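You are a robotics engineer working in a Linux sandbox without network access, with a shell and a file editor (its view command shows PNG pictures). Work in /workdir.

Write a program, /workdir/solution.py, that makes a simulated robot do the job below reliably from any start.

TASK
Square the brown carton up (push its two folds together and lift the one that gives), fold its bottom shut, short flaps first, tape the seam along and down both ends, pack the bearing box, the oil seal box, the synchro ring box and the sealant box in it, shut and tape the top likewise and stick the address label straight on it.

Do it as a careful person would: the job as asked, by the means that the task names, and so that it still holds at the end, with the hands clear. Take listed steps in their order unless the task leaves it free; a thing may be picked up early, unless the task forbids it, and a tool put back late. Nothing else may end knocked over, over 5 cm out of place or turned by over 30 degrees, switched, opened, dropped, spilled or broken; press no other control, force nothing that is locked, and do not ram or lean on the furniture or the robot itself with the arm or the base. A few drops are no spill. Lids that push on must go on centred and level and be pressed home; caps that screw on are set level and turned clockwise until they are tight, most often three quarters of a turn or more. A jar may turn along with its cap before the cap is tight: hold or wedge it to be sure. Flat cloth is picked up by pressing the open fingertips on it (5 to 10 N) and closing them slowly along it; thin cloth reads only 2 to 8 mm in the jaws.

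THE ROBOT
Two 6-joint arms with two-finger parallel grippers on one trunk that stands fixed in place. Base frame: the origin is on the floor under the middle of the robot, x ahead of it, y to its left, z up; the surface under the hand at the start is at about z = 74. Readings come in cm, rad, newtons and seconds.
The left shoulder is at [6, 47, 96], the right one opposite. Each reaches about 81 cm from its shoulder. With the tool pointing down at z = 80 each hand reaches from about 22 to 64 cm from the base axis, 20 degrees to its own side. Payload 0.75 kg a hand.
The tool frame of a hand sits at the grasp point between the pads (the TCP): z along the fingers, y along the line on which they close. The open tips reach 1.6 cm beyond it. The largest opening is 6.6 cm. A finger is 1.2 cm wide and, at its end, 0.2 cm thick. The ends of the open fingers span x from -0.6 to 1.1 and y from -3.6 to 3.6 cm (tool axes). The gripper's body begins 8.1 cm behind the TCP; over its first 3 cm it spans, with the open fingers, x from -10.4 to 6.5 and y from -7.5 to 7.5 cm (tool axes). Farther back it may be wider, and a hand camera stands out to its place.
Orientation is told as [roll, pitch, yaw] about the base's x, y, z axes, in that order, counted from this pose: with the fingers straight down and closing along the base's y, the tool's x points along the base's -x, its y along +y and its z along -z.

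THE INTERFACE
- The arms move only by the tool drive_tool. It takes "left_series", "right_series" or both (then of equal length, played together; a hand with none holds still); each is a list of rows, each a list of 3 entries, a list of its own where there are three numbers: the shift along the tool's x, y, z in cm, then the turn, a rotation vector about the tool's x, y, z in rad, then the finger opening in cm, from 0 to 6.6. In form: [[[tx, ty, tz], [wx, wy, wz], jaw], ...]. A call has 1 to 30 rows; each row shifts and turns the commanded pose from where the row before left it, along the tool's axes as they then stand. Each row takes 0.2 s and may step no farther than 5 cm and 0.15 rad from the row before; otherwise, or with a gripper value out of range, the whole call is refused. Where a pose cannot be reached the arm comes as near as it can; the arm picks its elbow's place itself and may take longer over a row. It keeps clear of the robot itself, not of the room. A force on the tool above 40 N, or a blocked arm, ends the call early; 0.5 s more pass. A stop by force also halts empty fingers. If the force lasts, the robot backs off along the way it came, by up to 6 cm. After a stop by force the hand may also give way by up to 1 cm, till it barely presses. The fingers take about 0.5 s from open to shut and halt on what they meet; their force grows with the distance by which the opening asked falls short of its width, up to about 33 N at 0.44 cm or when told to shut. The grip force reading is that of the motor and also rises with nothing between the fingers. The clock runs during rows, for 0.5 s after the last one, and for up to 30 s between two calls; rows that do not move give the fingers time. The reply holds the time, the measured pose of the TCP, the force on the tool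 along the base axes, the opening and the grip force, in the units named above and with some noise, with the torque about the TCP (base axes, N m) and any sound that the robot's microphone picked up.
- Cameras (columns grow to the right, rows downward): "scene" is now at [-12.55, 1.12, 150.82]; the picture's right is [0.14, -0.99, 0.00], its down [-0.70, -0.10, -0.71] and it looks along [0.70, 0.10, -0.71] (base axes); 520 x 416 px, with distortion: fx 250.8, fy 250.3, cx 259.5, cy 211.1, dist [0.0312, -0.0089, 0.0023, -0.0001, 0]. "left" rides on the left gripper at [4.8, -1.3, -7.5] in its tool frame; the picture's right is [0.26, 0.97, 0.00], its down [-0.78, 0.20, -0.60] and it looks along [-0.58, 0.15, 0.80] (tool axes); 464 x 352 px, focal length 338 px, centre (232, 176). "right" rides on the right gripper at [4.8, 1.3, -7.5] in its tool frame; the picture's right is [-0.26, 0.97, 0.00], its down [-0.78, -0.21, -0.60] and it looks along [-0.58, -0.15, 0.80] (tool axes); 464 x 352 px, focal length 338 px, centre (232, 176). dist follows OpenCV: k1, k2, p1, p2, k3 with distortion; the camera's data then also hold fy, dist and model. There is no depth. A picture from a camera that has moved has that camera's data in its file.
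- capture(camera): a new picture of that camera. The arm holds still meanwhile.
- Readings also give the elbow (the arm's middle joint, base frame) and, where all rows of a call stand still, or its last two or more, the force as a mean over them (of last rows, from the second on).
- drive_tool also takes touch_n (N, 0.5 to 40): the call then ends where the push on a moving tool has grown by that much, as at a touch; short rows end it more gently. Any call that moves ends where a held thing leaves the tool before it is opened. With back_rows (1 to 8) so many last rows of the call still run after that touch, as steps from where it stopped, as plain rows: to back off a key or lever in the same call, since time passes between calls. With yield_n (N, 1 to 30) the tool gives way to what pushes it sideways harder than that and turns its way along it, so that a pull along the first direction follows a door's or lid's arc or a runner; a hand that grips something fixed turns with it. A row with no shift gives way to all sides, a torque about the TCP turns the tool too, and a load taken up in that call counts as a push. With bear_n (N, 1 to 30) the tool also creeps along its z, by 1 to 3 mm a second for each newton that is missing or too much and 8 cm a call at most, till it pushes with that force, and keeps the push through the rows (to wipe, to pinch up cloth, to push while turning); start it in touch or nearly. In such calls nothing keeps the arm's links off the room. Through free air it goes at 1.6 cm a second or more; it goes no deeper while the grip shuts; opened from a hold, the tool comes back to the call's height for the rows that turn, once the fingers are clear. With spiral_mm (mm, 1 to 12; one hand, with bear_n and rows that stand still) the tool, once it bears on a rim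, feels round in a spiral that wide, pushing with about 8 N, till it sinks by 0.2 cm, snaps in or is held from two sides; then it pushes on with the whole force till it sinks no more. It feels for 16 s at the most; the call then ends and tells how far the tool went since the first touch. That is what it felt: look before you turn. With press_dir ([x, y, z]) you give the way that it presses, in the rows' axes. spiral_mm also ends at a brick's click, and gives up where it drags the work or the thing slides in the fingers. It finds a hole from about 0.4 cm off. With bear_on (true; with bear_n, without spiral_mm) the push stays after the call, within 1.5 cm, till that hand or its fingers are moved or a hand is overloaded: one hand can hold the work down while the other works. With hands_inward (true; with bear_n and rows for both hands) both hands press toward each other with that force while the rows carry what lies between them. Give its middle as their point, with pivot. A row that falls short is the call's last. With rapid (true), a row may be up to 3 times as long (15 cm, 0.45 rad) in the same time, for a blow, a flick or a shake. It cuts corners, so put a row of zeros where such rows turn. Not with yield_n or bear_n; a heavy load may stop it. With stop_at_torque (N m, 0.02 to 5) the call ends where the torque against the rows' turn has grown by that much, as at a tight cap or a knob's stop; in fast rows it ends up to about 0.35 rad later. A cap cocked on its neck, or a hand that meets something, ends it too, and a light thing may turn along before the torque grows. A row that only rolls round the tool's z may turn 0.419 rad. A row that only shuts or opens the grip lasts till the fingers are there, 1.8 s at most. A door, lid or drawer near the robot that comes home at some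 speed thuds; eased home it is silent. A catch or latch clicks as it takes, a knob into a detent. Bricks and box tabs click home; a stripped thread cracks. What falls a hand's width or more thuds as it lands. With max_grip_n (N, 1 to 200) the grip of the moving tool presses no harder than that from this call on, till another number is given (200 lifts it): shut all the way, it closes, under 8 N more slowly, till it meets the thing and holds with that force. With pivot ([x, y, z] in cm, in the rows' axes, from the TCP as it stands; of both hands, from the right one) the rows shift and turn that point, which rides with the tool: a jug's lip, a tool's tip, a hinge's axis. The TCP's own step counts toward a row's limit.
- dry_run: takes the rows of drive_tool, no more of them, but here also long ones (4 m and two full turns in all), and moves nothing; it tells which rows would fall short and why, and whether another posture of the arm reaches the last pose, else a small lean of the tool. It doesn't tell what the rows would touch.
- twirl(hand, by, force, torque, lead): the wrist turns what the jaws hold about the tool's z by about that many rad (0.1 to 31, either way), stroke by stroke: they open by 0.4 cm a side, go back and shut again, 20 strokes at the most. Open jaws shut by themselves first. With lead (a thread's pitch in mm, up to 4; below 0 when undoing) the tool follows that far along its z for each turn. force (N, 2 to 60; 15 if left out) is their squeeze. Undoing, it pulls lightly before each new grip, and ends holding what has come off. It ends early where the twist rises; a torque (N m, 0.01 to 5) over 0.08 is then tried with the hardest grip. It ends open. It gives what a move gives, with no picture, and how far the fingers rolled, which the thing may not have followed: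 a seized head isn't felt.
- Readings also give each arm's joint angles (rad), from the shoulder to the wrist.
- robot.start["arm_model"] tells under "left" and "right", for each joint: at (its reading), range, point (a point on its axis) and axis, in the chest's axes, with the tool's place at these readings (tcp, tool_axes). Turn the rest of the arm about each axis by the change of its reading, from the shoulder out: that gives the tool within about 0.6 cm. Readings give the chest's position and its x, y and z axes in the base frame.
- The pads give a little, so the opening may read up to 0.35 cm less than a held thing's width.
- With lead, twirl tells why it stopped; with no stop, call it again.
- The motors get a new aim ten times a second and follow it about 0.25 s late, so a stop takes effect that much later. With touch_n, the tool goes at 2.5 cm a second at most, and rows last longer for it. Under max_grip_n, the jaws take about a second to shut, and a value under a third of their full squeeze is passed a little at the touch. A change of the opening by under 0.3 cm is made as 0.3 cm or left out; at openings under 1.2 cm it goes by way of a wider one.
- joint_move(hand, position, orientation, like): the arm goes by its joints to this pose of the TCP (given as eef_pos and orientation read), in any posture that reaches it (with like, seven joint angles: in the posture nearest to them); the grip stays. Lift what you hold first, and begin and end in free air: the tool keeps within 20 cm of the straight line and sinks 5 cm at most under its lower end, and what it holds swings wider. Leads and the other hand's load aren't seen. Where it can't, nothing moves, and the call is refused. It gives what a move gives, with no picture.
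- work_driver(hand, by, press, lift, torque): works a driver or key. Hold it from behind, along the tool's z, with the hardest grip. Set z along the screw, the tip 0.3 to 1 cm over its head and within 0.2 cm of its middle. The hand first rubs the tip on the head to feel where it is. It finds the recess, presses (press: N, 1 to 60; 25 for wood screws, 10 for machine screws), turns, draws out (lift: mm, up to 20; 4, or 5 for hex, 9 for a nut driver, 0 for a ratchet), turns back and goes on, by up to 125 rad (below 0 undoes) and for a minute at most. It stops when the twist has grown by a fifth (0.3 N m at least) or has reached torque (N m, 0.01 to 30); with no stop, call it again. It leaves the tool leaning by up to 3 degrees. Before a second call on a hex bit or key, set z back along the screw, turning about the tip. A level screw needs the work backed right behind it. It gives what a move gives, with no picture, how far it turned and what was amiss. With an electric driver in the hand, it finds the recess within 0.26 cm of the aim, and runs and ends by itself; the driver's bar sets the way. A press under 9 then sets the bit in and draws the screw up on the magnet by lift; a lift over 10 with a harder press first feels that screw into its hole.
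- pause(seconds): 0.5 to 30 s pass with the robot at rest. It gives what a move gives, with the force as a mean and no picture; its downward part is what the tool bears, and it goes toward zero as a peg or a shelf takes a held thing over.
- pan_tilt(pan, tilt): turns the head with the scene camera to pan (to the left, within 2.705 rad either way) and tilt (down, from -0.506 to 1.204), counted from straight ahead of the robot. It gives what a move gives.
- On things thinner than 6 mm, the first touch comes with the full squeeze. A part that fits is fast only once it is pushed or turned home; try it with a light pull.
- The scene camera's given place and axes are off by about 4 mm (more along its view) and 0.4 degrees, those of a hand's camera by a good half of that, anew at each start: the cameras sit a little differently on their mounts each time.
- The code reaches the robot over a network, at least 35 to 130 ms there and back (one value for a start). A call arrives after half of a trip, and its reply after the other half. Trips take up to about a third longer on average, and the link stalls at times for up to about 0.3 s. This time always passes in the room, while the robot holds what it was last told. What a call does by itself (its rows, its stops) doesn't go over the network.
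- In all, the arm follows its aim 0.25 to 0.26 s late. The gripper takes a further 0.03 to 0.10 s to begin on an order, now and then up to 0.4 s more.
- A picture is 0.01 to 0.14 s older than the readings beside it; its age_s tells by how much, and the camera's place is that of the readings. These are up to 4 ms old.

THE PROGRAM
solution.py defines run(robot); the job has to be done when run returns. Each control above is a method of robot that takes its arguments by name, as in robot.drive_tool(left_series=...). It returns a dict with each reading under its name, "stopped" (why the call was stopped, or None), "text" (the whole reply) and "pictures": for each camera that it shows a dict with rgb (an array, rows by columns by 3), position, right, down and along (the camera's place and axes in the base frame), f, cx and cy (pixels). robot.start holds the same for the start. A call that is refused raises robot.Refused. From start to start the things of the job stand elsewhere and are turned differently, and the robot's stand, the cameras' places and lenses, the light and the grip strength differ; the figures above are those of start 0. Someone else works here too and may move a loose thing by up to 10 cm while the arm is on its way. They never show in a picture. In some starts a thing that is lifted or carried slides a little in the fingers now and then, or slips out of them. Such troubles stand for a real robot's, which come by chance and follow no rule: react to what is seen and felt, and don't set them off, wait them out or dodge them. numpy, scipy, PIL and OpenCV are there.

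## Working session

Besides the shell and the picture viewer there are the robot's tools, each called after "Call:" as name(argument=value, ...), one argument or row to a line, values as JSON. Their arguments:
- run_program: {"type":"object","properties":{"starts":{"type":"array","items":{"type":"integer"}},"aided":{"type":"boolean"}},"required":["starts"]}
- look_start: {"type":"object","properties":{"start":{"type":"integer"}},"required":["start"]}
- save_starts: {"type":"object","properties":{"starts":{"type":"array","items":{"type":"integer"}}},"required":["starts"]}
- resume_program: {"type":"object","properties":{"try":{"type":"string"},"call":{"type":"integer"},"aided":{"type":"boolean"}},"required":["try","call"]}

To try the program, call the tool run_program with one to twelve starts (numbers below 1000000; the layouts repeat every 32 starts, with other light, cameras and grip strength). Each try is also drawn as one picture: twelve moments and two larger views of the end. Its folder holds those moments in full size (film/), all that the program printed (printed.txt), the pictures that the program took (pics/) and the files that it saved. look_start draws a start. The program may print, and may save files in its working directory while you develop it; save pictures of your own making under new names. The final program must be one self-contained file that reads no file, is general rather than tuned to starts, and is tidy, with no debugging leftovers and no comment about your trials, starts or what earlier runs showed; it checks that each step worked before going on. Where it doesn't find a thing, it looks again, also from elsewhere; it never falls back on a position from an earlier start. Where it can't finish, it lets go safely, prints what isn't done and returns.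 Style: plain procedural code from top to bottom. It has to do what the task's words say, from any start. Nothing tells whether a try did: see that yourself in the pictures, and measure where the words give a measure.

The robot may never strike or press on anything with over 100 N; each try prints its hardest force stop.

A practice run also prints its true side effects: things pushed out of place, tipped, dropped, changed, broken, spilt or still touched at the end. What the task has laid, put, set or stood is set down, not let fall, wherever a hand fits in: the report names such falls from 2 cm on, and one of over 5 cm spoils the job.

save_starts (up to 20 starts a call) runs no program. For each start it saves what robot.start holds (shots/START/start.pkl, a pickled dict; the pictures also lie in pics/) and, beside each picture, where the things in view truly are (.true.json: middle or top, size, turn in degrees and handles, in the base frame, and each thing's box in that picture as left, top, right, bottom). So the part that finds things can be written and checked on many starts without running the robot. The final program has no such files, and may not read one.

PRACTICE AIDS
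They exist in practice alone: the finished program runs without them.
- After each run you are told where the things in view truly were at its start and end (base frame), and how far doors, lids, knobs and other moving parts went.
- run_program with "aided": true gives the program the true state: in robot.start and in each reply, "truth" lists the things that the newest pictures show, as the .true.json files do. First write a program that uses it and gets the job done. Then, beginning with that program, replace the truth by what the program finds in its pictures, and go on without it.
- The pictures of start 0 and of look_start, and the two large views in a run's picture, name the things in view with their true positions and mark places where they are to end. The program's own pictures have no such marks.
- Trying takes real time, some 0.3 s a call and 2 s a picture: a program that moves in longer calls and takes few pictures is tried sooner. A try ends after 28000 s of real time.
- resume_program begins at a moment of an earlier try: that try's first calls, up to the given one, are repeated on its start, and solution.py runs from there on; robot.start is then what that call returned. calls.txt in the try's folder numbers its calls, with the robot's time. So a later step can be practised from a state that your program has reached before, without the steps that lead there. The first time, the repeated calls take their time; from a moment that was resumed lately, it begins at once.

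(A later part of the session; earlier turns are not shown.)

```bash
cd /workdir; cat src/c_open.py src/d_flaps.py
```

```text
# ---------------------------------------------------------------- squaring the carton up
# The tube lies on a long wall. A is the fold at its left end, u points from A along that wall, and the
# short walls stand at the wall angle; the other fold, C, is the upper right corner.

HOOK = 5.0
NEIGHBOURS = ('board', 'feeder', 'gun', 'handle')


def tube_pose(aside=0.0):
    """A point of fold A, so far aside from its middle; also u and the wall angle."""
    carton = state['carton']
    u, angle = heading(carton['yaw']), np.radians(carton['walls'])
    return carton['place'] - (LENGTH + WIDTH * np.cos(angle)) / 2 * u + aside * np.cross(UP, u), u, angle


def tube_corner(A, u, angle):
    return A + (LENGTH + WIDTH * np.cos(angle)) * u + (CARD + WIDTH * np.sin(angle)) * UP


def expect_tube(shift, degrees):
    A, u, _ = tube_pose()
    expect_carton(place=level(A + tube_corner(A, u, np.radians(degrees))) / 2 + shift * u + TABLE * UP, walls=degrees)


def backstop(point, u, tilt=0.33):
    """The left hand, shut, with the front edge of its tips over a point; it leans aside where its reach needs that."""
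    poses = [tip_at(point - 0.6 * u, turn(u, lean) @ tilted(u, tilt + lean / 5), 0.0) for lean in np.arange(0, 0.5, 0.05)]
    return next((pose for pose in poses if slack('left', *pose[:2]) > 0.05), poses[-1])


def hook(point, u, tilt=0.3, finger=1):
    """The right hand, open along the tube, with its outer (1) or inner (-1) fingertip at a point."""
    R = frame(-UP * np.cos(tilt) - u * np.sin(tilt), -u)
    return tip_at(point + finger * HOOK / 2 * R[:, 1], R, HOOK)


def best_room():
    """The shift of the flat carton, and the line to push along, that leave both hands most room at the folds.
    The right arm pushes hard enough only close to its shoulder."""
    A, u, _ = tube_pose()
    v, span = np.cross(UP, u), LENGTH + WIDTH
    shifts = np.array([(x, y, 0) for x in np.arange(-14, 12.1, 0.5) for y in np.arange(-14, 14.1, 0.5)])
    rim = shifts[:, None] + [A + a * span * u + b * 12.6 * v for a in np.linspace(0, 1, 9) for b in np.linspace(-1, 1, 7)]
    from_shoulder = lambda hand, points: np.linalg.norm(level(points - SHOULDER[hand]), axis=1)
    ways = []
    for aside in (0.0, -3.5, 3.5):
        fold = A + shifts + aside * v
        room = np.min([plan_distance(rim, *NEIGHBOURS).min(1) + 0.5, rim[..., 0].min(1) - 18.5, 70 - rim[..., 0].max(1),
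                       rim[..., 0].mean(1) - 35, 59.5 - from_shoulder('left', fold - 7 * u - 4 * v),
                       0.4 * (47 - from_shoulder('right', fold + span * u)),
                       plan_distance(fold - 2 * u, *NEIGHBOURS), plan_distance(fold + (span + 5) * u, 'gun', 'handle')], 0)
        merit = np.minimum(room, 2.0) - 0.03 * np.linalg.norm(shifts, axis=1) - 0.5 * shifts.any(1) - 0.03 * abs(aside)
        ways.append((merit.max(), aside, merit.argmax()))
    #D print('room', [(round(w[0], 1), w[1], shifts[w[2]][:2]) for w in ways])
    return shifts[max(ways)[2]], max(ways)[1]


def make_room():
    """Slide the flat carton, with the right fingertips on it, to where it is best opened; returns the line to push along."""
    for _ in range(3):
        shift, aside = best_room()
        if np.linalg.norm(shift) < 1.1:
            break
        A, u, _ = tube_pose()
        p, R = tip_at(A + 18.5 * u + 1.2 * UP, frame(-UP, -u))
        p, R = max(((p, turn(UP, angle) @ R) for angle in (0, np.pi / 2, -np.pi / 2)), key=lambda pose: slack('right', *pose))
        travel('right', (p + 6 * UP, R, HOOK))
        p = p + feel_table('right', (p, R)) * UP
        move(4, right=(p + shift * (1 + 1.2 / np.linalg.norm(shift)) - 0.8 * UP, R))
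        #D brief('dragged by %s' % shift, 'right'); rep('', 'right')
        restart('right', measured('right'))
        move(right=shifted('right', 8 * UP))
        expect_carton(place=state['carton']['place'] + shift)
        see_carton(HANDS)
    return aside


def hook_tip():
    return tip('right') - HOOK / 2 * measured('right')[1][:, 1]


def squeeze(A, C, u, height, tilt):
    """Push the folds together, with the edge of each fingertip as high as its crease, and lift the right fold.
    Tells whether the walls have parted, which brings the folds closer."""
    move(6, left=backstop(A - 0.35 * UP, u, tilt))
    up = height + 0.3
    for _ in range(6):
        move(5, right=[hook(C + out * u + up * UP, u) for out in (2.2, -0.9)])
        miss = (hook_tip() - C)[2] - height
        #D print('   touch', ((hook_tip() - C) @ u).round(2), ((hook_tip() - C)[2]).round(2))
        if abs(miss) < 0.09:
            break
        up -= 0.85 * miss
    spans = []
    for lift, push in ((0.0, 3.5), (1.0, 5.0), (2.5, 5.0), (4.5, 5.0), (7.8, 4.5)):
        pose = hook(C + ((hook_tip() - C) @ u - push) * u + (up + lift) * UP, u)
        if move(3, right=pose):
            move(3, right=pose)
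        spans.append(np.linalg.norm(hook_tip() - tip('left')))
        #D brief('  lift %.1f span %.2f' % (lift, spans[-1]))
        if spans[0] < LENGTH + WIDTH - 2 or spans[0] - spans[-1] > 1 + 0.3 * lift:
            return False
    return spans[1] - spans[-1] > 0.5


def pry(A, u, aside):
    """Squeeze the flat carton at one height after another, till it opens."""
    table = TABLE + feel_table('right', hook(level(tube_corner(*tube_pose(aside))) + TABLE * UP + 1.5 * u, u))
    for height, tilt in ((0.85, 0.33), (0.75, 0.4), (0.97, 0.33), (0.8, 0.26), (0.65, 0.48)):
        C = level(tube_corner(*tube_pose(aside))) + table * UP
        if squeeze(A, C, u, height, tilt):
            return
        move(6, right=[hook(C - 2.5 * u + 1.6 * UP, u), hook(C + 2 * u + 2.0 * UP, u)])
        see_carton()
    raise Again('the folds do not part')


def raise_tube(A, u, degrees):
    """Swing the walls on past upright, the left hand backing fold A and shoving the tube clear of the board."""
    shove = max(s for s in np.arange(0, 13.0) if s == 0 or slack('left', *backstop(A + (s + 2.4) * u, u, 0.5)[:2]) > 0.03)
    #D print('shove', shove)
    for least, push, share in ((42, 3, 0), (55, 1.5, 0), (58, 1, 0.5), (64, 0.5, 1), (77, 0.5, 1), (90, 0.5, 1), (102, 0.5, 1)):
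        angle, fold = np.radians(max(least, degrees)), A + shove * share * u
        high = least > 50
        on_wall = fold + 2.5 * high * (np.cos(angle) * u + np.sin(angle) * UP) + 0.6 * u
        poses = dict(left=backstop(on_wall, u, np.interp(least, (42, 55, 77), (0.33, 0.55, 0.85))),
                     right=hook(tube_corner(level(fold) + TABLE * UP, u, angle) - push * u - 0.6 * UP, u))
        if move(6, **poses):
            move(4, **poses)
        correct('right', [u], 0.5)
        correct('left', [] if high else [UP], 0.5)
        #D brief('raise %.0f' % least, *HANDS)
    expect_tube((tip('left') - tube_pose()[0]) @ u + 1.2, 105)
    see_carton(walls=(2, 135))
    need(state['carton']['walls'] > 90, 'the carton does not rise')


def crease_tube(aside):
    """Press the tube over to its stop, so that it springs back square."""
    A, u, angle = tube_pose(aside)
    on_top = lambda a, depth, tilt=-0.12: hook(tube_corner(A, u, a) - (HOOK + 0.3) * u + (CARD - depth) * UP, u, tilt, -1)
    move(4, right=on_top(angle + 0.1, 0.8, 0.15))
    #D brief('pressed', *HANDS)
    move(8, left=[shifted('left', up * UP - back * u) for up, back in ((3.5, 4), (15, 16), (24, 24))])
    move(6, right=[on_top(a, 0.8) for a in np.linspace(angle + 0.1, np.radians(130), 4)[1:]])
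    for degrees in (133, 136, 139, 142):
        height = tip('right')[2]
        stopped = move(6, right=on_top(np.radians(degrees), 0.8))
        #D brief('over %d' % degrees, 'right')
        if stopped or height - tip('right')[2] < 0.2 and degrees > 133:
            break
    move(6, right=[on_top(a, d) for a, d in zip(np.radians([130, 120, 110, 100, 92]), (0.6, 0.5, 0.3, 0, -0.5))])
    move(8, right=shifted('right', 7 * UP))
    #D brief('free')
    expect_tube(3.0, 86)


def square_up():
    see_carton(HANDS, walls=(2, 110))
    flat = state['carton']['walls'] < 12
    aside = make_room() if flat else 0.0
    A, u, angle = tube_pose(aside)
    C = tube_corner(A, u, angle)
    travel('left', backstop(A - 0.9 * u + 6 * UP, u))
    travel('right', hook(C + 1.5 * u + 5 * UP, u))
    confirm_carton()
    A = A - 0.6 * u + feel_table('left', backstop(A - 0.9 * u, u)) * UP
    if flat:
        pry(A, u, aside)
    else:
        steer('right', [hook(C + 1.5 * u - depth * UP, u) for depth in (0.0, 0.8)])
    raise_tube(A + (tip('left') - A) @ u * u + 0.6 * u, u, np.degrees(angle))
    crease_tube(aside)
    see_carton(HANDS, walls=(2, 110))
    need(state['carton']['walls'] > 70, 'the carton springs back')


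# ---------------------------------------------------------------- standing the carton up and turning it over
# A standing carton is given by its middle and by f, the level direction of its length, away from the robot.

WORK_YAW = 0.06
SQUARE = (72, 108)
HOLDING = (-4, 2.1)


def free_place(y=-11.0):
    """The place nearest to a wanted y where the carton stands clear of the board, the feeder and the tape gun."""
    places = np.array([(41.2, y + d, TABLE) for d in sorted(np.arange(-20, 20, 0.5), key=abs)])
    rim = np.array([(x, y, 0) for x in np.arange(-12, 13, 2) for y in (-8, 0, 8)] + [(x, y, 0) for x in (16, 20) for y in (-3, 3)])
    room = plan_distance(places[:, None] + rim, *NEIGHBOURS).min(1)
    return places[np.minimum(room, 2.5).argmax()]


def pinch_flap(pose, approach, opening=5.0):
    """Come up to a flap's edge with the right hand and take hold of it."""
    p, R = pose
    travel('right', (p + approach, R, opening))
    confirm_carton()
    steer('right', [(p + 0.7 * approach, R), pose])
    set_jaw('right', 0)
    #D rep('pinch', 'right')


def lower_carton():
    """Let the carton, which hangs in the right hand about 1.5 cm over the table, down till it stands, and let go."""
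    correct('right')
    p, R = state['goal']['right']
    feel_table('right', (p - 1.5 * UP, R), (0.8,))
    #D brief('down', 'right')
    set_jaw('right', 4.0)
    move(right=shifted('right', 7 * UP))


def standing_up(skew):
    """Poses that come up to the lying tube's upper bottom flap, so far askew, and stand the tube at the work place."""
    A, u, angle = tube_pose()
    v, reach, place = np.cross(UP, u), HEIGHT / 2 + FLAP, free_place()
    axes = lambda share: tilted(v, 1.3 * (1 - share), -np.pi / 2) @ turn((0, 1, 0), skew)
    grip = (WIDTH * np.sin(angle) + 1.5 * CARD) * UP + WIDTH * np.cos(angle) * u - (2 * reach - 1.9) * v
    edge, turning = A + LENGTH / 2 * u + reach * v, place - vec(1, 7, 0)
    route = [(edge + grip - 6.5 * axes(0)[:, 2], axes(0))]
    for share in np.linspace(0, 1, 7):
        pivot = edge + share * (turning - (WIDTH / 2 + CARD) * v - edge) + 1.5 * min(1, 2 * share) * UP
        route.append((pivot + turn(-u, share * np.pi / 2) @ grip, axes(share)))
    p, R = route[-1]
    for share in np.linspace(0, 1, 7)[1:]:
        Q = turn(UP, min(1, 1.2 * share) * (WORK_YAW - np.pi / 2 - bearing(v)))
        route.append((turning + share ** 4 * (place - turning) + Q @ (p - turning), Q @ R))
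    return route


def stand_up():
    """Take the square tube by its upper bottom flap and stand it on its top flaps at the work place."""
    see_carton(HANDS, walls=(60, 110))
    skew = max((0, -0.2, 0.2, -0.4, 0.4, -0.6), key=lambda skew: min(comfort('right', standing_up(skew)), 0.15) - 0.05 * abs(skew))
    route = standing_up(skew)
    #D print('skew', skew, comfort('right', route).round(2))
    pinch_flap(route[1], route[0][0] - route[1][0])
    move(10, right=route[2:])
    lower_carton()
    expect_carton(attitude=STANDING, place=free_place(), yaw=WORK_YAW, walls=90)
    park('right')
    see_carton(HANDS, walls=SQUARE)


def clamping(hand, middle, f, out, ahead, up, roll):
    """An open hand, level, with its fingertips so far out from a long wall of the standing carton."""
    toward = -SIDE[hand] * np.cross(UP, f)
    R = frame(toward, np.cross(UP, toward)) @ turn(UP, -SIDE[hand] * np.radians(roll)) @ turn((0, 1, 0), 0.07)
    return tip_at(middle + (1.3 + up) * UP + (ahead - 3.3) * f - (WIDTH / 2 + CARD + out) * toward, R, OPEN)


def tip_on_end():
    """Lift the carton between both hands and set it on its far end, with the open top toward the robot."""
    def both(speed, *place):
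        move(speed, **{hand: clamping(hand, middle, f, *place) for hand in HANDS})
        for hand in HANDS:
            correct(hand, [np.cross(UP, f)], 0.7)
        #D brief(str(place), *HANDS)

    see_carton(HANDS)
    middle, f = carton_pose()
    ahead = np.clip(49.5 - middle[0], 5, 10)
    for hand in HANDS:
        travel(hand, clamping(hand, middle, f, 4, 0, 6, 0))
    confirm_carton()
    both(10, 3, 0, 0, 0)
    both(10, 0.3, 0, 0, 0)
    state['trim']['left'][:3] -= 1.5 * f
    state['trim']['right'][:3] -= 0.7 * f
    both(5, -3, 0, 0, 0)
    for place in ((0, 4, 0), (0, 8, 0), (ahead / 2, 8, 45), (ahead, 6, 90)):
        both(8, -3, *place)
    for up in (2, -0.3, -1.0):
        both(5, -3, ahead, up, 90)
    for hand in HANDS:
        state['trim'][hand] *= 0.5
    both(5, 0, ahead, 0, 90)
    both(8, 4, ahead, 1.5, 90)
    both(12, 4, ahead, 16, 90)
    expect_carton(attitude=ON_END, place=state['carton']['place'] + (ahead - 4) * f, lower=90, **dict.fromkeys(FLAP_NAMES, 0))
    see_carton(HANDS)


def set_upright():
    """Take the carton, which stands on its end, by its right flap and roll it on to its bottom."""
    see_carton(HANDS)
    middle, f = carton_pose()
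    n, place = np.cross(UP, f), free_place(-21)
    R = tilted(f, 1.22)
    grip = middle - (HEIGHT / 2 + FLAP - 1.9) * f - (WIDTH + CARD) / 2 * n
    pinch_flap((grip, R), -7 * R[:, 2])
    edge = level(middle) + (HEIGHT / 2 + CARD) * f + TABLE * UP
    route = []
    for share in np.linspace(0, 1, 7)[1:]:
        Q = turn(UP, -share * bearing(f)) @ turn(n, share * np.pi / 2)
        pivot = edge + share * (place - (LENGTH / 2 + CARD) * heading(0) - edge) + 1.5 * min(1, 3 * share) * UP
        route.append((pivot + Q @ (grip - edge), Q @ R))
    move(10, right=route)
    lower_carton()
    expect_carton(attitude=STANDING, place=place, yaw=0.0)
    see_carton(HANDS)


def slide_to_work_place():
    """Take the open carton by its right flap and slide it to where both hands reach it well."""
    middle, f = carton_pose()
    place, R = free_place(), tilted(f, 0.0)
    upright = -(WIDTH + CARD) / 2 * np.cross(UP, f) + (HEIGHT / 2 + FLAP - 3.0) * UP
    pinch_flap((middle + upright + 5 * np.sin(np.radians(state['carton']['right'])) * np.cross(UP, f), R), 8 * UP, OPEN)
    Q = turn(UP, WORK_YAW - bearing(f))
    steer('right', [(level(place) + middle[2] * UP + Q @ upright, Q @ R)] * 2, 6)
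    set_jaw('right', 4.0)
    move(right=shifted('right', 8 * UP))
    expect_carton(place=place, yaw=WORK_YAW)


# ---------------------------------------------------------------- folding the flaps

def on_long_flap(hand, middle, f, degrees, press, along, lead=2.3, radius=FLAP):
    """Shut fingers lying over a long flap's edge (or, with no lead, on its face) at a fold angle. Far out,
    the left ones lie askew for reach."""
    out, angle = SIDE[hand] * np.cross(UP, f), np.radians(degrees)
    R = tilted(-out, 1.1) @ turn((1, 0, 0), -0.2 * (hand == 'left' and along > 0))
    edge = (middle + along * f + (WIDTH / 2 - radius * np.sin(angle) + CARD * np.cos(angle)) * out
            + (HEIGHT / 2 + radius * np.cos(angle) + CARD * np.sin(angle) - press) * UP)
    return tip_at(edge + lead * (R[:, 2] - 0.3 * R[:, 0]) - 0.6 * R[:, 0], R, 0.0)


def crease_short_flap(name):
    """Push a short flap far in, so that it springs back only part of the way. The left hand pins the left wall,
    and the push begins near that wall, as it would shear the carton farther out."""
    middle, f = carton_pose()
    end, n = 1 if name == 'far' else -1, np.cross(UP, f)
    pin = lambda press: on_long_flap('left', middle, f, state['carton']['left'], press, -6.5 * end)
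    hinge = middle + end * (LENGTH / 2) * f + (HEIGHT / 2 - CARD) * UP

    def at(inward, up):
        tilt = np.interp(up, (6, 8), (0.45, 0.62)) if name == 'far' else np.interp(up, (-2, 3, 9, 12), (0.28, 0.42, 0.42, 0.2))
        aside = np.interp(up, (-0.5, 3.6), (0.5, 4.3))
        return tip_at(hinge - end * inward * f + aside * n + up * UP, tilted(end * f, tilt, end * np.pi / 2), 0.0)

    travel('left', pin(-4.5))
    travel('right', at(-2.6, 10.2))
    confirm_carton()
    steer('left', [pin(-2.5), pin(-1.2)])
    state['trim']['left'][:3] += 0.6 * n
    steer('left', [pin(1.8), pin(1.8)], 5, [UP])
    steer('right', [at(-2.6, 9.3), at(-2.6, 8.3)], 12)
    #D brief('out', *HANDS)
    for inward, up in ((-2.4, 6.6), (0, 6.2), (1.8, 5.2), (3.2, 3.9), (4.2, 2.5), (4.7, 1), (4.6, -0.7), (4.2, -2.2), (4.1, -2.6)):
        steer('right', [at(inward, up)])
        #D if up in (5.2, 2.5): brief('in', 'right')
        if tip('right')[2] > hinge[2] + up + 2.0:
            break
    #D brief('deep', *HANDS)
    deep = tip('right')[2] < hinge[2] - 0.5
    state['trim']['right'][2] = 0
    move(right=[shifted('right', (4 - up) * UP), at(5.5, 12)] if deep else shifted('right', (11 - up) * UP))
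    move(left=pin(-4.5))
    need(deep, 'the %s short flap does not go in' % name)
    expect_carton(**{name: 60})


def tuck_short_flaps():
    """Hold both short flaps down with the open right hand while the left folds its long flap over them."""
    middle, f = carton_pose()
    start = state['carton']['left']
    R = tilted(heading(bearing(f) + 0.1), 0.62, np.pi / 2)
    top = middle + HEIGHT / 2 * UP
    holding = lambda up, far: tip_at(top + far * f - 1.6 * np.cross(UP, f) + up * UP - 3.45 * R[:, 1], R, OPEN)
    left = lambda degrees, press: on_long_flap('left', middle, f, degrees, press, 6.5)
    travel('left', left(start, -4.5))
    travel('right', holding(12, 5.7))
    confirm_carton()
    steer('left', [left(start, -2.5), left(start, -1.2)])
    state['trim']['left'][:3] += 0.6 * np.cross(UP, f)
    steer('left', [left(start, 1.8), left(min(start, -2), 1.8)], 5, [UP])
    steer('right', [holding(8, 5.8), holding(5.5, 5.8)])
    steer('right', [holding(1.5, 5.4), holding(-0.3, 5.2)], 5)
    bear_down('right', holding(-0.5, 5.2))
    #D brief('hold', *HANDS)
    move(5, left=[left(a, 2) for a in np.linspace(start, 50, 5)[1:]])
    #D brief('left', *HANDS)
    move(8, right=holding(16, 5))
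    move(5, left=[pose for pose in (left(a, 2) for a in (65, 73, 80, 85, 90)) if slack('left', *pose[:2]) > 0.02] or left(55, 2))
    #D brief('down', *HANDS)
    move(8, left=[left(70, 0), left(55, -2), left(45, -5)])
    expect_carton(left=42, far=87, near=84)


def close_long_flaps():
    """Fold the right long flap, then the left one, whose finger ends holding both."""
    middle, f = carton_pose()
    start = state['carton']['right']
    left = lambda degrees, press: on_long_flap('left', middle, f, degrees, press, *HOLDING)
    right = lambda degrees, press, *face: on_long_flap('right', middle, f, degrees, press, 4, *face)
    travel('left', left(42, -4.5))
    travel('right', right(start, -5))
    confirm_carton()
    steer('left', [left(42, -3), left(42, -2)])
    steer('right', [right(start, -3), right(start, -1.5)])
    move(5, left=[left(42, 1), left(50, 2)], right=[right(start, 0), right(start, 1.5)])
    move(5, right=[right(a, 2) for a in np.linspace(start, 90, 7)[1:]])
    #D brief('right', *HANDS)
    move(8, right=[right(70, 0), right(55, -2), right(50, -4.5), right(47, -4, 0, 5.7)])
    move(5, right=[right(a, press, 0, 5.7) for a, press in ((47, 0.5), (60, 1.2), (75, 1.5), (90, 1.5))])
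    #D brief('face', *HANDS)
    move(5, left=[left(a, press) for a, press in ((60, 2), (75, 2.5), (90, 4))])
    #D brief('both', *HANDS)
    move(8, right=right(90, -8, 0, 5))
    press_down('left')
    #D brief('held', 'left')
    expect_carton(left=88, right=88, far=90, near=90)


def see_flaps(**short_flaps):
    park('right')
    if state['carton']['left'] < 60:
        short_flaps['far'] = (-15, 90)
    see_carton(HANDS, walls=SQUARE, left=(-40, 90), right=(-40, 90), **short_flaps)
    return state['carton']


def off_work_place():
    carton = state['carton']
    return np.linalg.norm(carton['place'] - free_place()) > 2.5 or abs(carton['yaw'] - WORK_YAW) > 0.11


def fold_flaps():
    """Shut the upper flaps, the short ones first; the left hand stays on the long ones."""
    see_flaps()
    for _ in range(2):
        if off_work_place() and state['carton']['right'] < 25:
            slide_to_work_place()
            see_flaps()
    if state['carton']['left'] < 25:
        for name in ('far', 'near'):
            if state['carton'][name] < 40:
                crease_short_flap(name)
                need(see_flaps()[name] > 40, 'the %s short flap does not stay folded' % name)
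        tuck_short_flaps()
        carton = see_flaps(near=(55, 90))
        need(carton['left'] > 25 and min(carton['far'], carton['near']) > 70, 'the short flaps do not stay under the long one')
    close_long_flaps()
    see_carton(right=(30, 90))
    need(state['carton']['right'] > 70, 'the long flaps do not stay shut')
    expect_carton(right=88)
```

```bash
cd /workdir; cat src/e_tape.py src/f_pack.py
```

```text
# ---------------------------------------------------------------- taping
# state['hold'] tells how the right hand holds the gun, see grip_on_gun.

FLAT_HOLD = vec(18.4, -0.7, -0.7)


def with_gun(roller, G, *jaw):
    grip, axes = grip_on_gun(state['hold'])
    return (roller + G @ grip, G @ axes) + jaw


def gun_tipped(degrees, lift=0.0):
    """The hand's pose with the gun tipped up on its roller end by so much, and drawn in from its place meanwhile."""
    roller, G = state['gun']
    angle, share = np.radians(degrees), min(1.0, degrees / 48)
    H = turn(UP, -share * bearing(G[:, 0])) @ G @ turn((0, 1, 0), angle) @ turn((1, 0, 0), angle)
    roller = roller + share * vec(50 - roller[0], -0.5 * (45 + roller[1]), 0)
    rest = 1.3 * np.sqrt(1 - H[2, 2] ** 2) - GUN_HALF_WIDTH + lift
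    return with_gun(roller + rest * UP + GUN_HALF_WIDTH * H[:, 2], H)


def gun_over(along, up, lean=10, aside=0.0):
    """The hand's pose with the roller so far along and over the seam, and the gun leaning toward the robot."""
    (middle, f), angle = carton_pose(), np.radians(lean)
    x, y = f * np.sin(angle) - UP * np.cos(angle), f * np.cos(angle) + UP * np.sin(angle)
    roller = middle + along * f + (HEIGHT / 2 + CARD + up) * UP + aside * np.cross(UP, f)
    return with_gun(roller, np.stack([x, y, np.cross(x, y)], 1))


def carry_gun(poses, speed=8.0, pressing=()):
    for pose in poses:
        steer('right', [pose], speed, pressing)
        need(gap('right') > 1.5, 'the tape gun is not in the hand')


def watch_gun():
    """Follow the gun where it slides or swings between the pads."""
    seen = see_handle(state['hold'] + state['handle bias'])
    if seen is not None:
        state['hold'] = seen - state['handle bias']


def lay_gun_down():
    """Tip the gun, which is reared up over its place, back on to its side and let go."""
    steer('right', [gun_tipped(degrees, 0.3) for degrees in (48, 36, 24, 12, 0)])
    set_jaw('right', 5.5)
    move(right=shifted('right', 12 * UP))
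    #D print('gun back', true_of('red tape gun'))


def take_gun():
    """Grip the handle and rear the gun up on its roller, so that it doesn't swing down between the pads."""
    state.update({'hold': FLAT_HOLD, 'handle bias': np.zeros(3)})
    see_gun(['right'])
    state.setdefault('gun home', state['gun'])
    travel('right', gun_tipped(0, 11) + (5.5,))
    before = state['gun']
    see_gun(['right'])
    need(np.linalg.norm(state['gun'][0] - before[0]) < 1.5, 'the tape gun has been moved')
    if np.linalg.norm(state['goal']['right'][0] - gun_tipped(0, 11)[0]) > 3:
        travel('right', gun_tipped(0, 11))
    steer('right', [gun_tipped(0, lift) for lift in (6, 4, 1.5, 0)])
    set_jaw('right', 0)
    need(1.5 < gap('right') < 2.7, 'the hand has missed the tape gun')
    carry_gun([gun_tipped(degrees) for degrees in (12, 24, 36, 48)])
    watch_gun()
    if state['hold'][1] > 1.3 and state.setdefault('regrips', 0) < 2:
        state['regrips'] += 1
        state['hold'][2] = state['hold'][1]
        lay_gun_down()
        raise Again('the tape gun has slid in the fingers')
    carry_gun([gun_tipped(58, 4), gun_over(9, 0, 10, -24), gun_over(14.5, -2, 10, -14)], 12)
    watch_gun()
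    hold, share = see_held_gun(state['hold'])
    if share > 0.2:
        state.update({'hold': hold, 'handle bias': state['hold'] - hold})
    #D print('hold', hold, 'share %.2f' % share, 'bias', state['handle bias']); tape_st('hover')


def put_gun_back():
    state['gun'] = state.pop('gun home')
    move(10, right=[gun_over(-12, 2, 30, -18), gun_over(2, 1, 20, -28), gun_tipped(48, 5)])
    correct('right')
    state['handle bias'] = vec(0, 0.5, 0.5)
    watch_gun()
    steer('right', [gun_tipped(48, 2)])
    state['hold'][2] = state['hold'][1]
    lay_gun_down()


def roll(*places, pressing=()):
    """Take the roller through places, as gun_over has them; tells whether tape was heard to come off the roll."""
    state['heard'] = ''
    carry_gun([gun_over(*place) for place in places], 5, pressing)
    #D DBG['tape'] = DBG.get('tape', '') + ' %.0f,%.0f%s%s' % (*places[-1][:2], '+' * ('rip' in state['heard']), 'SNAP' * ('snap' in state['heard']))
    return 'rip' in state['heard']


def twist():
    """How far the roller trails, as the gun twists between the pads and forces them apart."""
    return np.clip(11 * (gap('right') - state['loose']), 0, 3.7)


def tape_wall(end, course):
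    """Press the roller on the far (1) or near (-1) wall till the tape sticks, and roll it along a course of heights
    and leans; returns how far along the carton the roller is aimed."""
    f = carton_pose()[1]
    push = lambda: twist() * (end > 0) + end * (measured('right')[0] - state['goal']['right'][0]) @ f
    for along in np.arange(12.2, 6.5, -0.6):
        if roll((end * along, *course[0]), pressing=[f]) or push() > (3.8 if end > 0 else 1.8):
            break
        stand_firm('left')
    #D tape_st('wall')
    along -= 0.3
    for place in course[1:]:
        along -= 0.4 * (push() < (1.8 if end > 0 else 0.6))
        roll((end * along, *place), pressing=[f])
        stand_firm('left')
    #D tape_st('on')
    return end * along


def tape_top(stops):
    """Roll along the seam with the gun's weight on the roller, and with more where no tape comes off."""
    for along in stops:
        if not roll((along, ROLLER_RADIUS, top_lean(along)), pressing=[UP]) and twist() < 1.5:
            state['trim']['right'][2] = max(-2.0, state['trim']['right'][2] - 0.4)
        if along + twist() < -10.4:
            break
    #D tape_st('top')


def top_lean(along):
    return np.interp(along, (-10, 3, 9.5), (28, 21, 14))


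def lay_tape():
    """Roll tape up the far wall, along the seam and down the near wall, while the left hand holds the carton.
    The roller leaves the carton at the edges, as the tape bridges a short way."""
    middle, f = carton_pose()
    n = np.cross(UP, f)
    roll((14.3, -4, 9, -6), (14, -4.6, 8))
    watch_gun()
    roll((13.4, -4.6, 7), (12.8, -4.6, 7))
    state['loose'] = gap('right')
    #D tape_st('beside')
    along = tape_wall(1, [(up, 7) for up in (-4.6, -3.4, -2.2, -1.0)])
    roll((along + 0.7, 0.1, 7), (11.6, 1.0, 8), pressing=[f])
    roll((11.3, 2.6, 10), (10.4, 2.4, 13))
    #D tape_st('over')
    state['trim']['right'][2] = 0
    tape_top((10, 8.3, 6, 3.5, 1))
    beside = lambda up: tip_at(middle - 3 * f + 5.8 * n + (HEIGHT / 2 + CARD + up) * UP, tilted(-n, 1.2))
    move(6, left=[shifted('left', 8 * UP), beside(7)])
    state['trim']['left'][:3] = 0
    steer('left', [beside(1.5), beside(0)], 5, [UP])
    press_down('left')
    watch_gun()
    tape_top((-1.5, -4, -6.5, -8.8, -10.7, -11.7, -12.7, -13.7, -14.2))
    state['trim']['right'][2] += 1.0
    roll((-11.3, 2.2, 28), pressing=[UP])
    state['trim']['right'][2] = 1.5
    roll((-13.5, 2, 40), (-14, 0.5, 55))
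    watch_gun()
    roll((-14, -0.5, 68))
    sag = twist() * 1.3
    roll((-13.6, sag - 2, 68), (-12.9, sag - 2, 68))
    #D tape_st('lean')
    along = tape_wall(-1, [(sag - 2, 68), (sag - 3, 66), (sag - 4, 63), (sag - 4.8, 58)])
    state['heard'] = ''
    for lean in (49, 40, 31, 23):
        if 'snap' not in state['heard']:
            roll((along + 0.3, -4.6, lean), pressing=[f])
    roll((-15, -4.5, 30), (-16.5, -4, 32, -4), (-16.5, -2, 35, -12))
    #D tape_st('away')


def tape_on(picture, points, across):
    """For points on the carton, whether they are more orange than the card on either side."""
    middle, left, right = (sample(picture['chroma'], project(picture, points + side * across)).sum(1) for side in (0, 5, -5))
    return middle - np.minimum(left, right) > 0.2


def seam_taped(picture):
    """The share of the seam that tape covers."""
    middle, f = carton_pose()
    n, seam = np.cross(UP, f), middle + (HEIGHT / 2 + CARD) * UP + np.linspace(-10.4, 10.4, 27)[:, None] * f
    return min(tape_on(picture, seam + side * n, n).mean() for side in (-0.6, 0.6))


def check_tape():
    """See that the tape covers the seam and reaches down both ends."""
    picture = look()
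    carton = find_carton(picture, {})
    need(carton, 'the flaps have come open')
    note_carton(carton)
    middle, f = carton_pose()
    n, top = np.cross(UP, f), middle + (HEIGHT / 2 + CARD) * UP
    tail = lambda end: top + end * (LENGTH / 2 + CARD) * f - np.linspace(0.8, 3.0, 6)[:, None] * UP
    share = lambda end: max(tape_on(picture, tail(end) + side * n, n).mean() for side in (-1.2, 0, 1.2))
    #D print('tape seam %.2f near %.2f' % (seam_taped(picture), share(-1)))
    need(seam_taped(picture) > 0.9, 'the tape does not cover the seam')
    need(share(-1) > 0.8, 'the tape does not reach down the near end')
    travel('right', viewing('right', top + 19 * f - 14 * n + 5 * UP, tail(1)[-1]) + (OPEN,))
    picture = look('right')
    #D print('far tail %.2f' % share(1)); mark()
    need(share(1) > 0.6, 'the tape does not reach down the far end')


def hold_taped_flaps():
    """Put the left hand back on flaps that some tape keeps shut already."""
    holding = lambda press: on_long_flap('left', *carton_pose(), 90, press, *HOLDING)
    travel('left', holding(-5))
    confirm_carton()
    steer('left', [holding(-2.5), holding(-0.5)], 5, [UP])
    press_down('left')


def shut_and_tape():
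    for hand in HANDS * bool(state['carton']['right'] > 80):
        park(hand)
    if state['carton']['right'] > 80 and seam_taped(look()) > 0.25:
        hold_taped_flaps()
    else:
        fold_flaps()
    persist(take_gun, hands=['right'])
    lay_tape()
    put_gun_back()
    move(8, left=shifted('left', 10 * UP))
    for hand in HANDS:
        park(hand)
    check_tape()


# ---------------------------------------------------------------- packing

GRIP_DEPTH = 1.2
SPLAYED = {'left': (-45, 10), 'right': (-45, 10)}


def splay_long_flaps():
    """Bend both long flaps outward, so that a hand passes between them."""
    def both(degrees, press):
        return {hand: on_long_flap(hand, middle, f, degrees, press, -2, 2.0) for hand in HANDS}

    see_carton(HANDS, **SPLAYED)
    middle, f = carton_pose()
    for hand in HANDS:
        travel(hand, both(0, -5)[hand])
    confirm_carton()
    for hand in HANDS:
        steer(hand, [both(0, press)[hand] for press in (-3, -1.5)])
    for degrees, press in ((0, 1.5), (-15, 1.5), (-30, 1.5), (-45, 1.5), (-45, -5)):
        move(6, **both(degrees, press))
    expect_carton(left=-15, right=-22)
    for hand in HANDS:
        park(hand)
    see_carton(HANDS, **SPLAYED)
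    need(max(state['carton']['left'], state['carton']['right']) < -5, 'the long flaps do not stay apart')


def gripping(top, yaw, tilt, off=0.0):
    """The pose that holds a box, given by the middle of its top; the box stands out by off on the camera's side."""
    return tip_at(top - off * heading(yaw) - GRIP_DEPTH * UP, tilted(heading(yaw), tilt, np.pi))


def ease(hand, pose):
    """How comfortably a hand gets down to a pose; below 0 it doesn't."""
    p, R = pose[:2]
    return min(slack(hand, p, R), slack(hand, p + 7 * UP, R), 0.1 * clearance(hand, joints_for(hand, p + 3 * UP, R))[0], 0.25)


def grip_yaws(name, yaw):
    size = BOXES[name][1]
    return yaw + np.arange(0, 2 * np.pi, np.pi / 2 if size[0] == size[1] else np.pi)


def relay_spot():
    """A free place on the table that both hands reach."""
    spots = np.array([(x, y, TABLE) for x in np.arange(32, 46.0) for y in np.arange(-22, 14.0)])
    room = [weight * (reach - np.linalg.norm(level(spots - SHOULDER[hand]), axis=1))
            for hand, weight, reach in (('right', 0.3, 57), ('left', 0.2, 66))]
    room += [plan_distance(spots, name) - margin for name, margin in (('board', 6), ('carton', 6))]
    return spots[np.min(room, 0).argmax()]


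def need_box(hand, name):
    need(abs(gap(hand) + 0.2 - BOXES[name][1][1]) < 0.8, 'the %s is not in the hand' % name)


def pick(hand, name, top, yaw, tilt, off):
    """Take a box from above, by where the hand's own camera sees it."""
    above = lambda height: gripping(top + height * UP, yaw, tilt, off)
    travel(hand, above(7) + (OPEN,))
    steer(hand, [above(4.5), above(4)], 6)
    seen = see_box_closely(hand, name, top, yaw)
    #D print('pick', name, hand, 'top', top, 'close', seen and (seen[0] - top, np.degrees(seen[1] - yaw).round()), 'true', true_of(name)); mark()
    need(seen is not None and np.linalg.norm(seen[0] - top) < 3, 'the %s has been moved' % name)
    top, yaw = level(seen[0]) + top[2] * UP, seen[1]
    steer(hand, [above(height) for height in (3.0, 2.5, 2.2, 2.0, 0.7, 0)], 6)
    #D rep('around', hand)
    set_jaw(hand, 0)
    #D print('gap', gap(hand), true_of(name))
    need_box(hand, name)
    move(**{hand: shifted(hand, 7 * UP)})
    need_box(hand, name)


def set_down(hand, name, pose, above):
    p, R = pose
    steer(hand, [(p + z * UP, R) for z in (above - 1, 3, 1.2, 0.3, -0.2)])
    #D rep('down', hand); print(true_of(name))
    held = gap(hand)
    set_jaw(hand, min(OPEN, BOXES[name][1][1] + 1.5))
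    move(**{hand: (p + above * UP, R)})
    need(held > 2, 'the %s has slipped out' % name)


def relay(name, top, yaw):
    """Bring a box within the right hand's reach."""
    spot = relay_spot() + BOXES[name][1][2] * UP
    _, at_pick, at_spot, tilt = max(
        (min(ease('left', gripping(top, a, tilt)), ease('left', gripping(spot, b, tilt))) - 0.1 * abs(tilt), a, b, tilt)
        for tilt in (0, 0.15, -0.15, 0.3, -0.3, 0.45, -0.45) for a in grip_yaws(name, yaw) for b in np.arange(0, 6.2, np.pi / 4))
    #D print('relay', spot, round(_, 2), tilt)
    pick('left', name, top, at_pick, tilt, 0.0)
    travel('left', gripping(spot + 7 * UP, at_spot, tilt))
    need_box('left', name)
    set_down('left', name, gripping(spot, at_spot, tilt), 7)
    park('left')


def in_carton(name):
    """Whether the right hand's camera, over the open carton, sees a box's colour on the carton's floor."""
    middle, f = carton_pose()
    if np.linalg.norm(level(measured('right')[0] - middle)) > 9:
        travel('right', viewing('right', middle + 27 * UP - 3 * f, middle) + (OPEN,))
    picture = look('right')
    floor = np.array([(x, y, -2.5) for x in np.arange(-10, 10.1, 0.5) for y in np.arange(-7, 7.1, 0.5)])
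    seen = sample(coloured(picture, BOXES[name][0]), project(picture, middle + floor @ turn(UP, bearing(f)).T)).sum() / 4
    #D print('in carton', name, seen, true_of(name))
    return seen > 2.5


def pack(name):
    size, along, rest = BOXES[name][1:]
    off, lean = (1.2, 0.12) if abs(along) > 5 else (0.0, 0.0)
    if loose_box(look(), name) is None and in_carton(name):
        return
    for relayed in (False, True):
        top, yaw = see_box(name)
        comfort, at_pick, tilt = max((ease('right', gripping(top, a, t, off)) - 0.2 * abs(t - lean), a, t)
                                     for t in lean + vec(0, -0.12, 0.12) for a in grip_yaws(name, yaw))
        #D print(name, top, 'right ease %.2f' % comfort)
        if comfort > 0.03 or relayed:
            break
        park('right')
        relay(name, top, yaw)
    pick('right', name, top, at_pick, tilt, off)
    above = 21 + GRIP_DEPTH + 1 - 2 * CARD - rest - size[2]
    for _ in range(2):
        see_carton()
        middle, f = carton_pose()
        place = level(middle) + along * f + (TABLE + 2 * CARD + rest + size[2]) * UP
        pose = gripping(place, bearing(f if along > 0 else -f), lean, off)
        if np.linalg.norm(measured('right')[0] - pose[0] - above * UP) > 3:
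            travel('right', (pose[0] + above * UP, pose[1]))
    need_box('right', name)
    set_down('right', name, pose, above)
    need(in_carton(name), 'the %s is not in the carton' % name)
```

```bash
cd /workdir; cat src/g_label.py src/h_job.py src/z_dbg.py; cat dev/mk.sh dev/o.sh
```

```text
# ---------------------------------------------------------------- the label

LABEL_PINCH = 1.2


def label_axes(f, pitch, skew, roll):
    """Tool axes that hold the label by its near end, askew for reach, with the label pitched down along f."""
    return turn(np.cross(UP, f), pitch) @ turn(UP, skew) @ tilted(f, 1.25, roll)


def fetching(grip):
    """Poses that come up to the label's free end, pinch it and draw it off the feeder."""
    middle, along = state['label']
    return [tip_at(middle + (inward - LABEL_LENGTH / 2) * along + up * UP, label_axes(along, 0, *grip))
            for inward, up in ((-5, 0), (-1, 0), (LABEL_PINCH, 0), (-3, 0.8), (-8, 4), (-9, 10))]


def laying(pinch, f, grip):
    """Poses that hold the label level over where its pinched end goes, then set its far end on and lay it down."""
    free = LABEL_LENGTH - LABEL_PINCH
    return [tip_at(pinch + 8.5 * UP, label_axes(f, -0.3, *grip))] + [
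        tip_at(pinch + free * (1 - np.cos(a)) * f + (0.4 + free * np.sin(a)) * UP, label_axes(f, 0.25, *grip))
        for a in (0.95, 0.75, 0.6, 0.45, 0.3, 0.15, 0.0)]


def way_with_label(pinch, f):
    """The hand, its grip, and its wrist postures for fetching and laying that keep farthest from the limits."""
    ways = []
    for hand in HANDS:
        for grip in ((-SIDE[hand] * skew, roll) for skew in (0.2, 0.5, 0.8) for roll in (np.pi / 2, -np.pi / 2)):
            fetch, lay = ([comfort(hand, poses, flip) for flip in (False, True)] for poses in (fetching(grip), laying(pinch, f, grip)))
            ways += [(min(fetch[a], lay[b], 0.25) - 0.1 * abs(grip[0]) + 0.03 * (grip[1] * SIDE[hand] < 0) + 0.02 * (a == b),
                      hand, grip, a, b) for a in (False, True) for b in (False, True)]
    #D print('label way', max(ways))
    return max(ways)[1:]


def take_label(hand, grip, flip):
    before = state['label'][0]
    poses = fetching(grip)
    travel(hand, poses[0] + (3.0,), flip)
    see_label()
    need(np.linalg.norm(state['label'][0] - before) < 1.5, 'the label has been moved')
    steer(hand, poses[:3])
    set_jaw(hand, 0)
    #D print('pinched', tip(hand), true_of('address label'))
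    move(5, **{hand: poses[3:]})
    #D print('off', tip(hand), true_of('address label')); mark()


def put_label_on():
    """Lay the label along the seam with one hand, and hold it down with the other while the fingers peel off."""
    see_carton(HANDS)
    see_label()
    middle, f = carton_pose()
    top, n = middle + (HEIGHT / 2 + CARD) * UP, np.cross(UP, f)
    pinch = top + (LABEL_PINCH - LABEL_LENGTH / 2) * f
    hand, grip, fetch_flip, lay_flip = way_with_label(pinch, f)
    take_label(hand, grip, fetch_flip)
    travel(hand, laying(pinch, f, grip)[0], lay_flip)
    along = f
    for _ in range(3):
        steer(hand, laying(pinch, along, grip)[:1] * 2)
        see_carton()
        middle, f = carton_pose()
        top, n = middle + (HEIGHT / 2 + CARD) * UP, np.cross(UP, f)
        seen = find_label(look(), tip(hand)[2], (*(tip(hand) + 4.5 * along)[:2], 12), bearing(along))
        need(seen is not None, 'the label is not in the hand')
        askew = wrap(bearing(f) - bearing(seen[1]), np.pi)
        #D print('over', tip(hand), 'seen', seen[0], np.degrees(bearing(seen[1])).round(1), true_of('address label'), true_line()); mark()
        pinch = top + level(pinch - seen[0]) @ turn(UP, askew).T
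        along = turn(UP, askew) @ along
        if abs(askew) < 0.03:
            break
    poses = laying(pinch, along, grip)
    steer(hand, poses[1:3])
    steer(hand, poses[3:], 4)
    #D print('down', tip(hand), true_of('address label')); mark()
    helper = other(hand)
    R = tilted(unit(n - f), 0.6) if helper == 'right' else tilted(unit(-n - 0.2 * f), 1.1)
    pressing = lambda up: tip_at(top + up * UP, R, 0.0)
    travel(helper, pressing(7))
    steer(helper, [pressing(4), pressing(2)])
    move(4, **{helper: pressing(-1.8)})
    set_jaw(hand, 1.5)
    back = unit(level(poses[-1][1][:, 2]))
    move(3, **{hand: shifted(hand, 0.6 * UP - 6 * back)})
    move(**{hand: shifted(hand, 6 * UP - 3 * back)})
    move(**{helper: pressing(7)})
    #D print('out', true_of('address label'), true_line()); mark()


def press_label():
    """Press the label on all along, and see that it lies straight."""
    for hand in HANDS:
        park(hand)
    see_carton(HANDS)
    middle, f = carton_pose()
    top = middle + (HEIGHT / 2 + CARD) * UP
    centre, along = seek('the label', lambda picture: find_label(picture, top[2], (*top[:2], 14), bearing(f)))
    R = tilted(along, 0.0)
    travel('right', tip_at(centre + 6 * UP, R, 5.5))
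    for s in (4.8, 1.6, -1.6, -4.8):
        steer('right', [tip_at(centre + s * along + 2.5 * UP, R)])
        move(6, right=[tip_at(centre + s * along + z * UP, R) for z in (-1.5, 3)])
    move(right=shifted('right', 6 * UP))
    park('right')
    #D print('label', centre - top, np.degrees(bearing(along) - bearing(f)).round(1), true_of('address label'), true_line())
    if abs(wrap(bearing(along) - bearing(f), np.pi)) > 0.15:
        raise Failed('the label is askew')


# ---------------------------------------------------------------- the job

def let_go(hand):
    """Set down what a hand holds, and lift the hand."""
    restart(hand, measured(hand))
    if state['jaw'][hand] == 0 and gap(hand) > 0.2:
        for _ in range(30):
            height = measured(hand)[0][2]
            if move(6, **{hand: shifted(hand, -1.2 * UP)}) or measured(hand)[0][2] - state['goal'][hand][0][2] > 1.0 \
                    and height - measured(hand)[0][2] < 0.3:
                break
        set_jaw(hand, OPEN)
        restart(hand, measured(hand))
    p, R = measured(hand)
    lift = max((z for z in range(2, 12, 2) if slack(hand, p + z * UP, R, joints(hand)[4] < 0) > 0 and p[2] + z < 112), default=0)
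    move(8, **{hand: (p + lift * UP, R)})


def persist(step, *arguments, hands=HANDS):
    """Do a step, beginning it anew with free hands where it hasn't worked."""
    for tries_left in (3, 2, 1, 0):
        try:
            return step(*arguments)
        except Again as trouble:
            if not tries_left:
                raise
            print('Once more, as', trouble)
            for hand in hands:
                let_go(hand)


def turn_over():
    persist(tip_on_end)
    persist(set_upright)


def run(robot):
    steps = [('finding the things', survey),
             ('squaring the carton up', square_up),
             ('standing it bottom up', stand_up),
             ('shutting and taping its bottom', shut_and_tape),
             ('turning it over', turn_over),
             ('opening its top', splay_long_flaps),
             *(('packing the ' + name, pack, name) for name in BOXES),
             ('shutting and taping its top', shut_and_tape),
             ('putting the label on', put_label_on),
             ('pressing the label down', press_label)]
    begin(robot)
    for done, (what, *step) in enumerate(steps):
        #D if done < FIRST: continue
        #D if done > LAST: return print('ENDED EARLY as asked')
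        try:
            #D mark('%d %s' % (done, what))
            persist(*step)
        except (Failed, robot.Refused) as trouble:
            for hand in HANDS:
                let_go(hand)
            print('Stopped, as %s. Not done: %s.' % (trouble, ', '.join(step[0] for step in steps[done:])))
            return
    print('The job is done.')


# ================= development aids
import pickle, copy, glob, os, sys, time, warnings
warnings.simplefilter('ignore')
np.set_printoptions(precision=2, suppress=True, linewidth=190, legacy='1.25')
Rot = Rotation
DBG = {'n': 0, 'log': {}, 'calls': [], 'marks': {}, 'truth': {}}
DBGV = False
QUIET = True
FROM = ()
FIRST, LAST = 0, 99
class Proxy:
    def __init__(s, r): s.r = r; s.start = r.start; s.Refused = r.Refused
    def __getattr__(s, name):
        f = getattr(s.r, name)
        def g(**k):
            try: out = f(**k)
            except s.Refused as e:
                DBG['n'] += 1; print('REFUSED', name, str(e)[:200]); raise
            DBG['n'] += 1
            if out.get('stopped'): print('#%d STOP' % DBG['n'], name, out['stopped'][:110])
            if 'out of reach' in out['text'] and DBG['n'] > DBG.get('oor', -99) + 25: DBG['oor'] = DBG['n']; print('#%d OUT OF REACH' % DBG['n'], [l[:5] + l[58:120] for l in out['text'].split('\n') if 'out of reach' in l])
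            snd = [l[:100] for l in out['text'].split('\n') if l.startswith('heard') and 'thud' in l]
            if snd: print('#%d' % DBG['n'], snd)
            DBG['calls'].append((DBG['n'], name, copy.deepcopy(state.get('aim')), {a: b for a, b in k.items() if 'series' not in a}, {a: b for a, b in out.items() if a != 'pictures'}, copy.deepcopy({a: state[a] for a in ('aim', 'goal', 'trim', 'jaw') if a in state})))
            if 'truth' in out: DBG['truth'] = {t['name'].replace('brown carton ', ''): t for t in out['truth']}
            if name == 'capture': mark()
            return out
        return g
def mark(tag=''):
    DBG['log'][DBG['n']] = copy.deepcopy({k: ({a: b for a, b in v.items() if a != 'pictures'} if k == 'reply' else v) for k, v in state.items() if k != 'robot'})
    if tag: DBG['marks'][tag] = DBG['n']; print('MARK', tag, 'call', DBG['n'], 't %.0f' % state['reply'].get('clock', 0), 'cpu %.0f' % time.process_time())
def force(h):
    r = state['reply']; return np.array(r.get(h + '_mean force', r[h + '_contact_force']), float)
def rep(tag, *hands):
    mark()
    for h in hands or HANDS:
        p, R = measured(h); a, Ra = state['goal'][h]
        print('#%d %s %s tip' % (DBG['n'], tag, h[0]), tip(h).round(1), 'miss', (p - a).round(1), np.degrees(rotvec(R @ Ra.T)).round(0), 'trim', state['trim'][h][:3].round(1), 'F', force(h).round(0), 'gap', gap(h), 'q', joints(h).round(1))
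def true_carton(T):
    th = None
    for k in ('left wall', 'right wall'):
        if k in T: th = np.radians(T[k]['now'])
    if 'back wall' in T: th = np.radians(180 - T['back wall']['now'])
    if th is None: th = np.pi / 2
    X, Y, Z = np.eye(3); e = vec(np.cos(th), 0, np.sin(th)); ne = vec(-np.sin(th), 0, np.cos(th))
    mid = {'front': (11 * X - .175 * Z, -X, 5.05), 'right': (22 * X + 7.5 * e - .175 * ne, -e, 4.68), 'back': (11 * X + 15 * e + .175 * Z, X, 5.05), 'left': (7.5 * e + .175 * ne, e, 4.68)}
    m, w = [], []
    for n, (c, ax, d) in mid.items():
        for end, sg in (('bottom', -1), ('top', 1)):
            t = T.get('%s %s flap' % (n, end))
            if t: m += [c + sg * d * Y, c + sg * d * Y - sg * 6 * ax]; w += [vec(*t['pivot']), vec(*t['pivot']) + 6 * vec(*t['axis'])]
        t = T.get(n + ' wall')
        if t: m += [c, c - 6 * Y]; w += [vec(*t['centre']), vec(*t['centre']) + 6 * vec(*t['axis'])]
    assert len(m) > 2
    m, w = np.array(m), np.array(w)
    R = Rot.align_vectors(w - w.mean(0), m - m.mean(0))[0].as_matrix()
    o = w.mean(0) - R @ m.mean(0)
    return o, R, th
def true_line():
    T = DBG['truth']
    try: o, R, th = true_carton(T)
    except Exception as e: return 'no truth'
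    c = o + R @ vec(11 + 7.5 * np.cos(th), 0, 7.5 * np.sin(th))
    return 'c %s yaw %.0f up %.0f/%.0f th %.0f ' % (c.round(1), np.degrees(bearing(R[:, 0])), np.degrees(np.arcsin(R[2, 0])), np.degrees(np.arcsin(R[2, 1])), np.degrees(th)) + ' '.join('%s%s%.0f' % (k[0], k.split()[1][0].upper(), t['now']) for k, t in sorted(T.items()) if 'flap' in k and abs(t['now']) > 1.5)
def brief(tag='', *hands):
    mark(); print('#%d' % DBG['n'], tag, true_line(), *['%s %s' % (h[0], tip(h).round(1)) for h in hands])
def saw(c, ranges):
    print('#%d SAW' % DBG['n'], c['place'][:2].round(1), 'yaw %.0f share %.2f' % (np.degrees(c['yaw']), c['share']), *['%s %.0f' % (k, c[k]) for k in ranges], '|', true_line())
def tape_st(tag):
    top, f = carton_pose(); top = top + 5.4 * UP
    T = DBG['truth']; B = np.stack([f, np.cross(UP, f), UP]); p, R = measured('right'); o, Gm = held_gun(state['hold'])
    true = ''
    if 'red tape gun' in T:
        t = T['red tape gun']; d = vec(*t['centre']) - vec(*t['handles'][0])
        G = Rot.align_vectors([d, Gm[:, 1]], [vec(9.35, 1.7, 0), vec(0, 1, 0)], weights=[1, 10])[0].as_matrix()
        true = (B @ (vec(*t['centre']) + G @ vec(14.15, -5.05, 0) - top)).round(1)
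    mark(); print('#%d' % DBG['n'], tag, 'nom', (B @ (o - top)).round(1), 'true', true, 'tz %.1f' % state['trim']['right'][2], gap('right'), true_line().split(' th ')[0][2:], DBG.pop('tape', ''))
def true_of(name):
    t = DBG['truth'].get(name); return t and (t['centre'], t['yaw'], t.get('tilt'))
real_run = main = run
def run(robot):
    robot = Proxy(robot)
    out = sys.stdout; sys.stdout = open('out.txt', 'w', buffering=1)
    try:
        if FROM:
            if isinstance(FROM, dict):
                st = int(os.getcwd().split('start')[-1]); globals()['FROM'] = (FROM[st][0], st, FROM[st][1])
                if len(FROM) and 'STEP' in globals(): globals()['FIRST'] = STEP[st]
            begin(robot)
            d = glob.glob('/workdir/runs/%03d_start%d' % FROM[:2])[0]
            old = pickle.load(open(d + '/log.pkl', 'rb'))
            state.update(old['log'][max(k for k in old['log'] if k <= FROM[2])]); DBG['n'] = FROM[2]
            if FROM[2] not in old['log']:
                c = [c for c in old['calls'] if c[0] == FROM[2]][0]
                state.update(c[5] if len(c) > 5 else dict(aim=c[2]))
            DBG['log'] = {k: v for k, v in old['log'].items() if k <= FROM[2]}
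            if 'left_eef_pos' in robot.start: state['reply'] = robot.start
            globals()['begin'] = lambda robot: None
            main(robot)
        else: real_run(robot)
    except Failed as e: print('FAILED', e)
    except Exception:
        import traceback; print('CRASH', traceback.format_exc()[-900:])
    finally:
        if QUIET: robot.r.pan_tilt(pan=2.6, tilt=-0.4)
        mark(); pickle.dump(DBG, open('log.pkl', 'wb')); sys.stdout.close(); sys.stdout = out
        print(open('out.txt').read().split('\n')[-2][:200])
#!/bin/bash
# mk.sh [< body]  -> solution.py (debug build) from src/*.py;  final.sh strips the '#D ' lines
cd /workdir; { cat src/*.py | sed 's/^\( *\)#D /\1/'; [ -t 0 ] || cat; } > solution.py; python3 -m py_compile solution.py && rm -rf __pycache__
#!/bin/bash
# o.sh run start...: compact out.txt; env F=first line regex, X=exclude, G=include, W=width, N=max lines
for s in "${@:2}"; do echo "== $s"; sed -n "/${F:-MARK}/,\$p" /workdir/runs/$(printf %03d $1)_start$s/out.txt | sed -E 's/ +/ /g; s/\[ /[/g; s/ \]/]/g; s/drive_tool stopped in //; s/the force on the tool passed its limit at//; s/\(the readings.*//; s/Not done:.*//; s/ up -?0\/-?(90|0)//; s/share //; s/\. / /g; s/\.\]/]/g' | grep -Ev "${X:-zzzz}" | grep -E "${G:-.}" | cut -c1-${W:-150} | head -${N:-200}; done
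```

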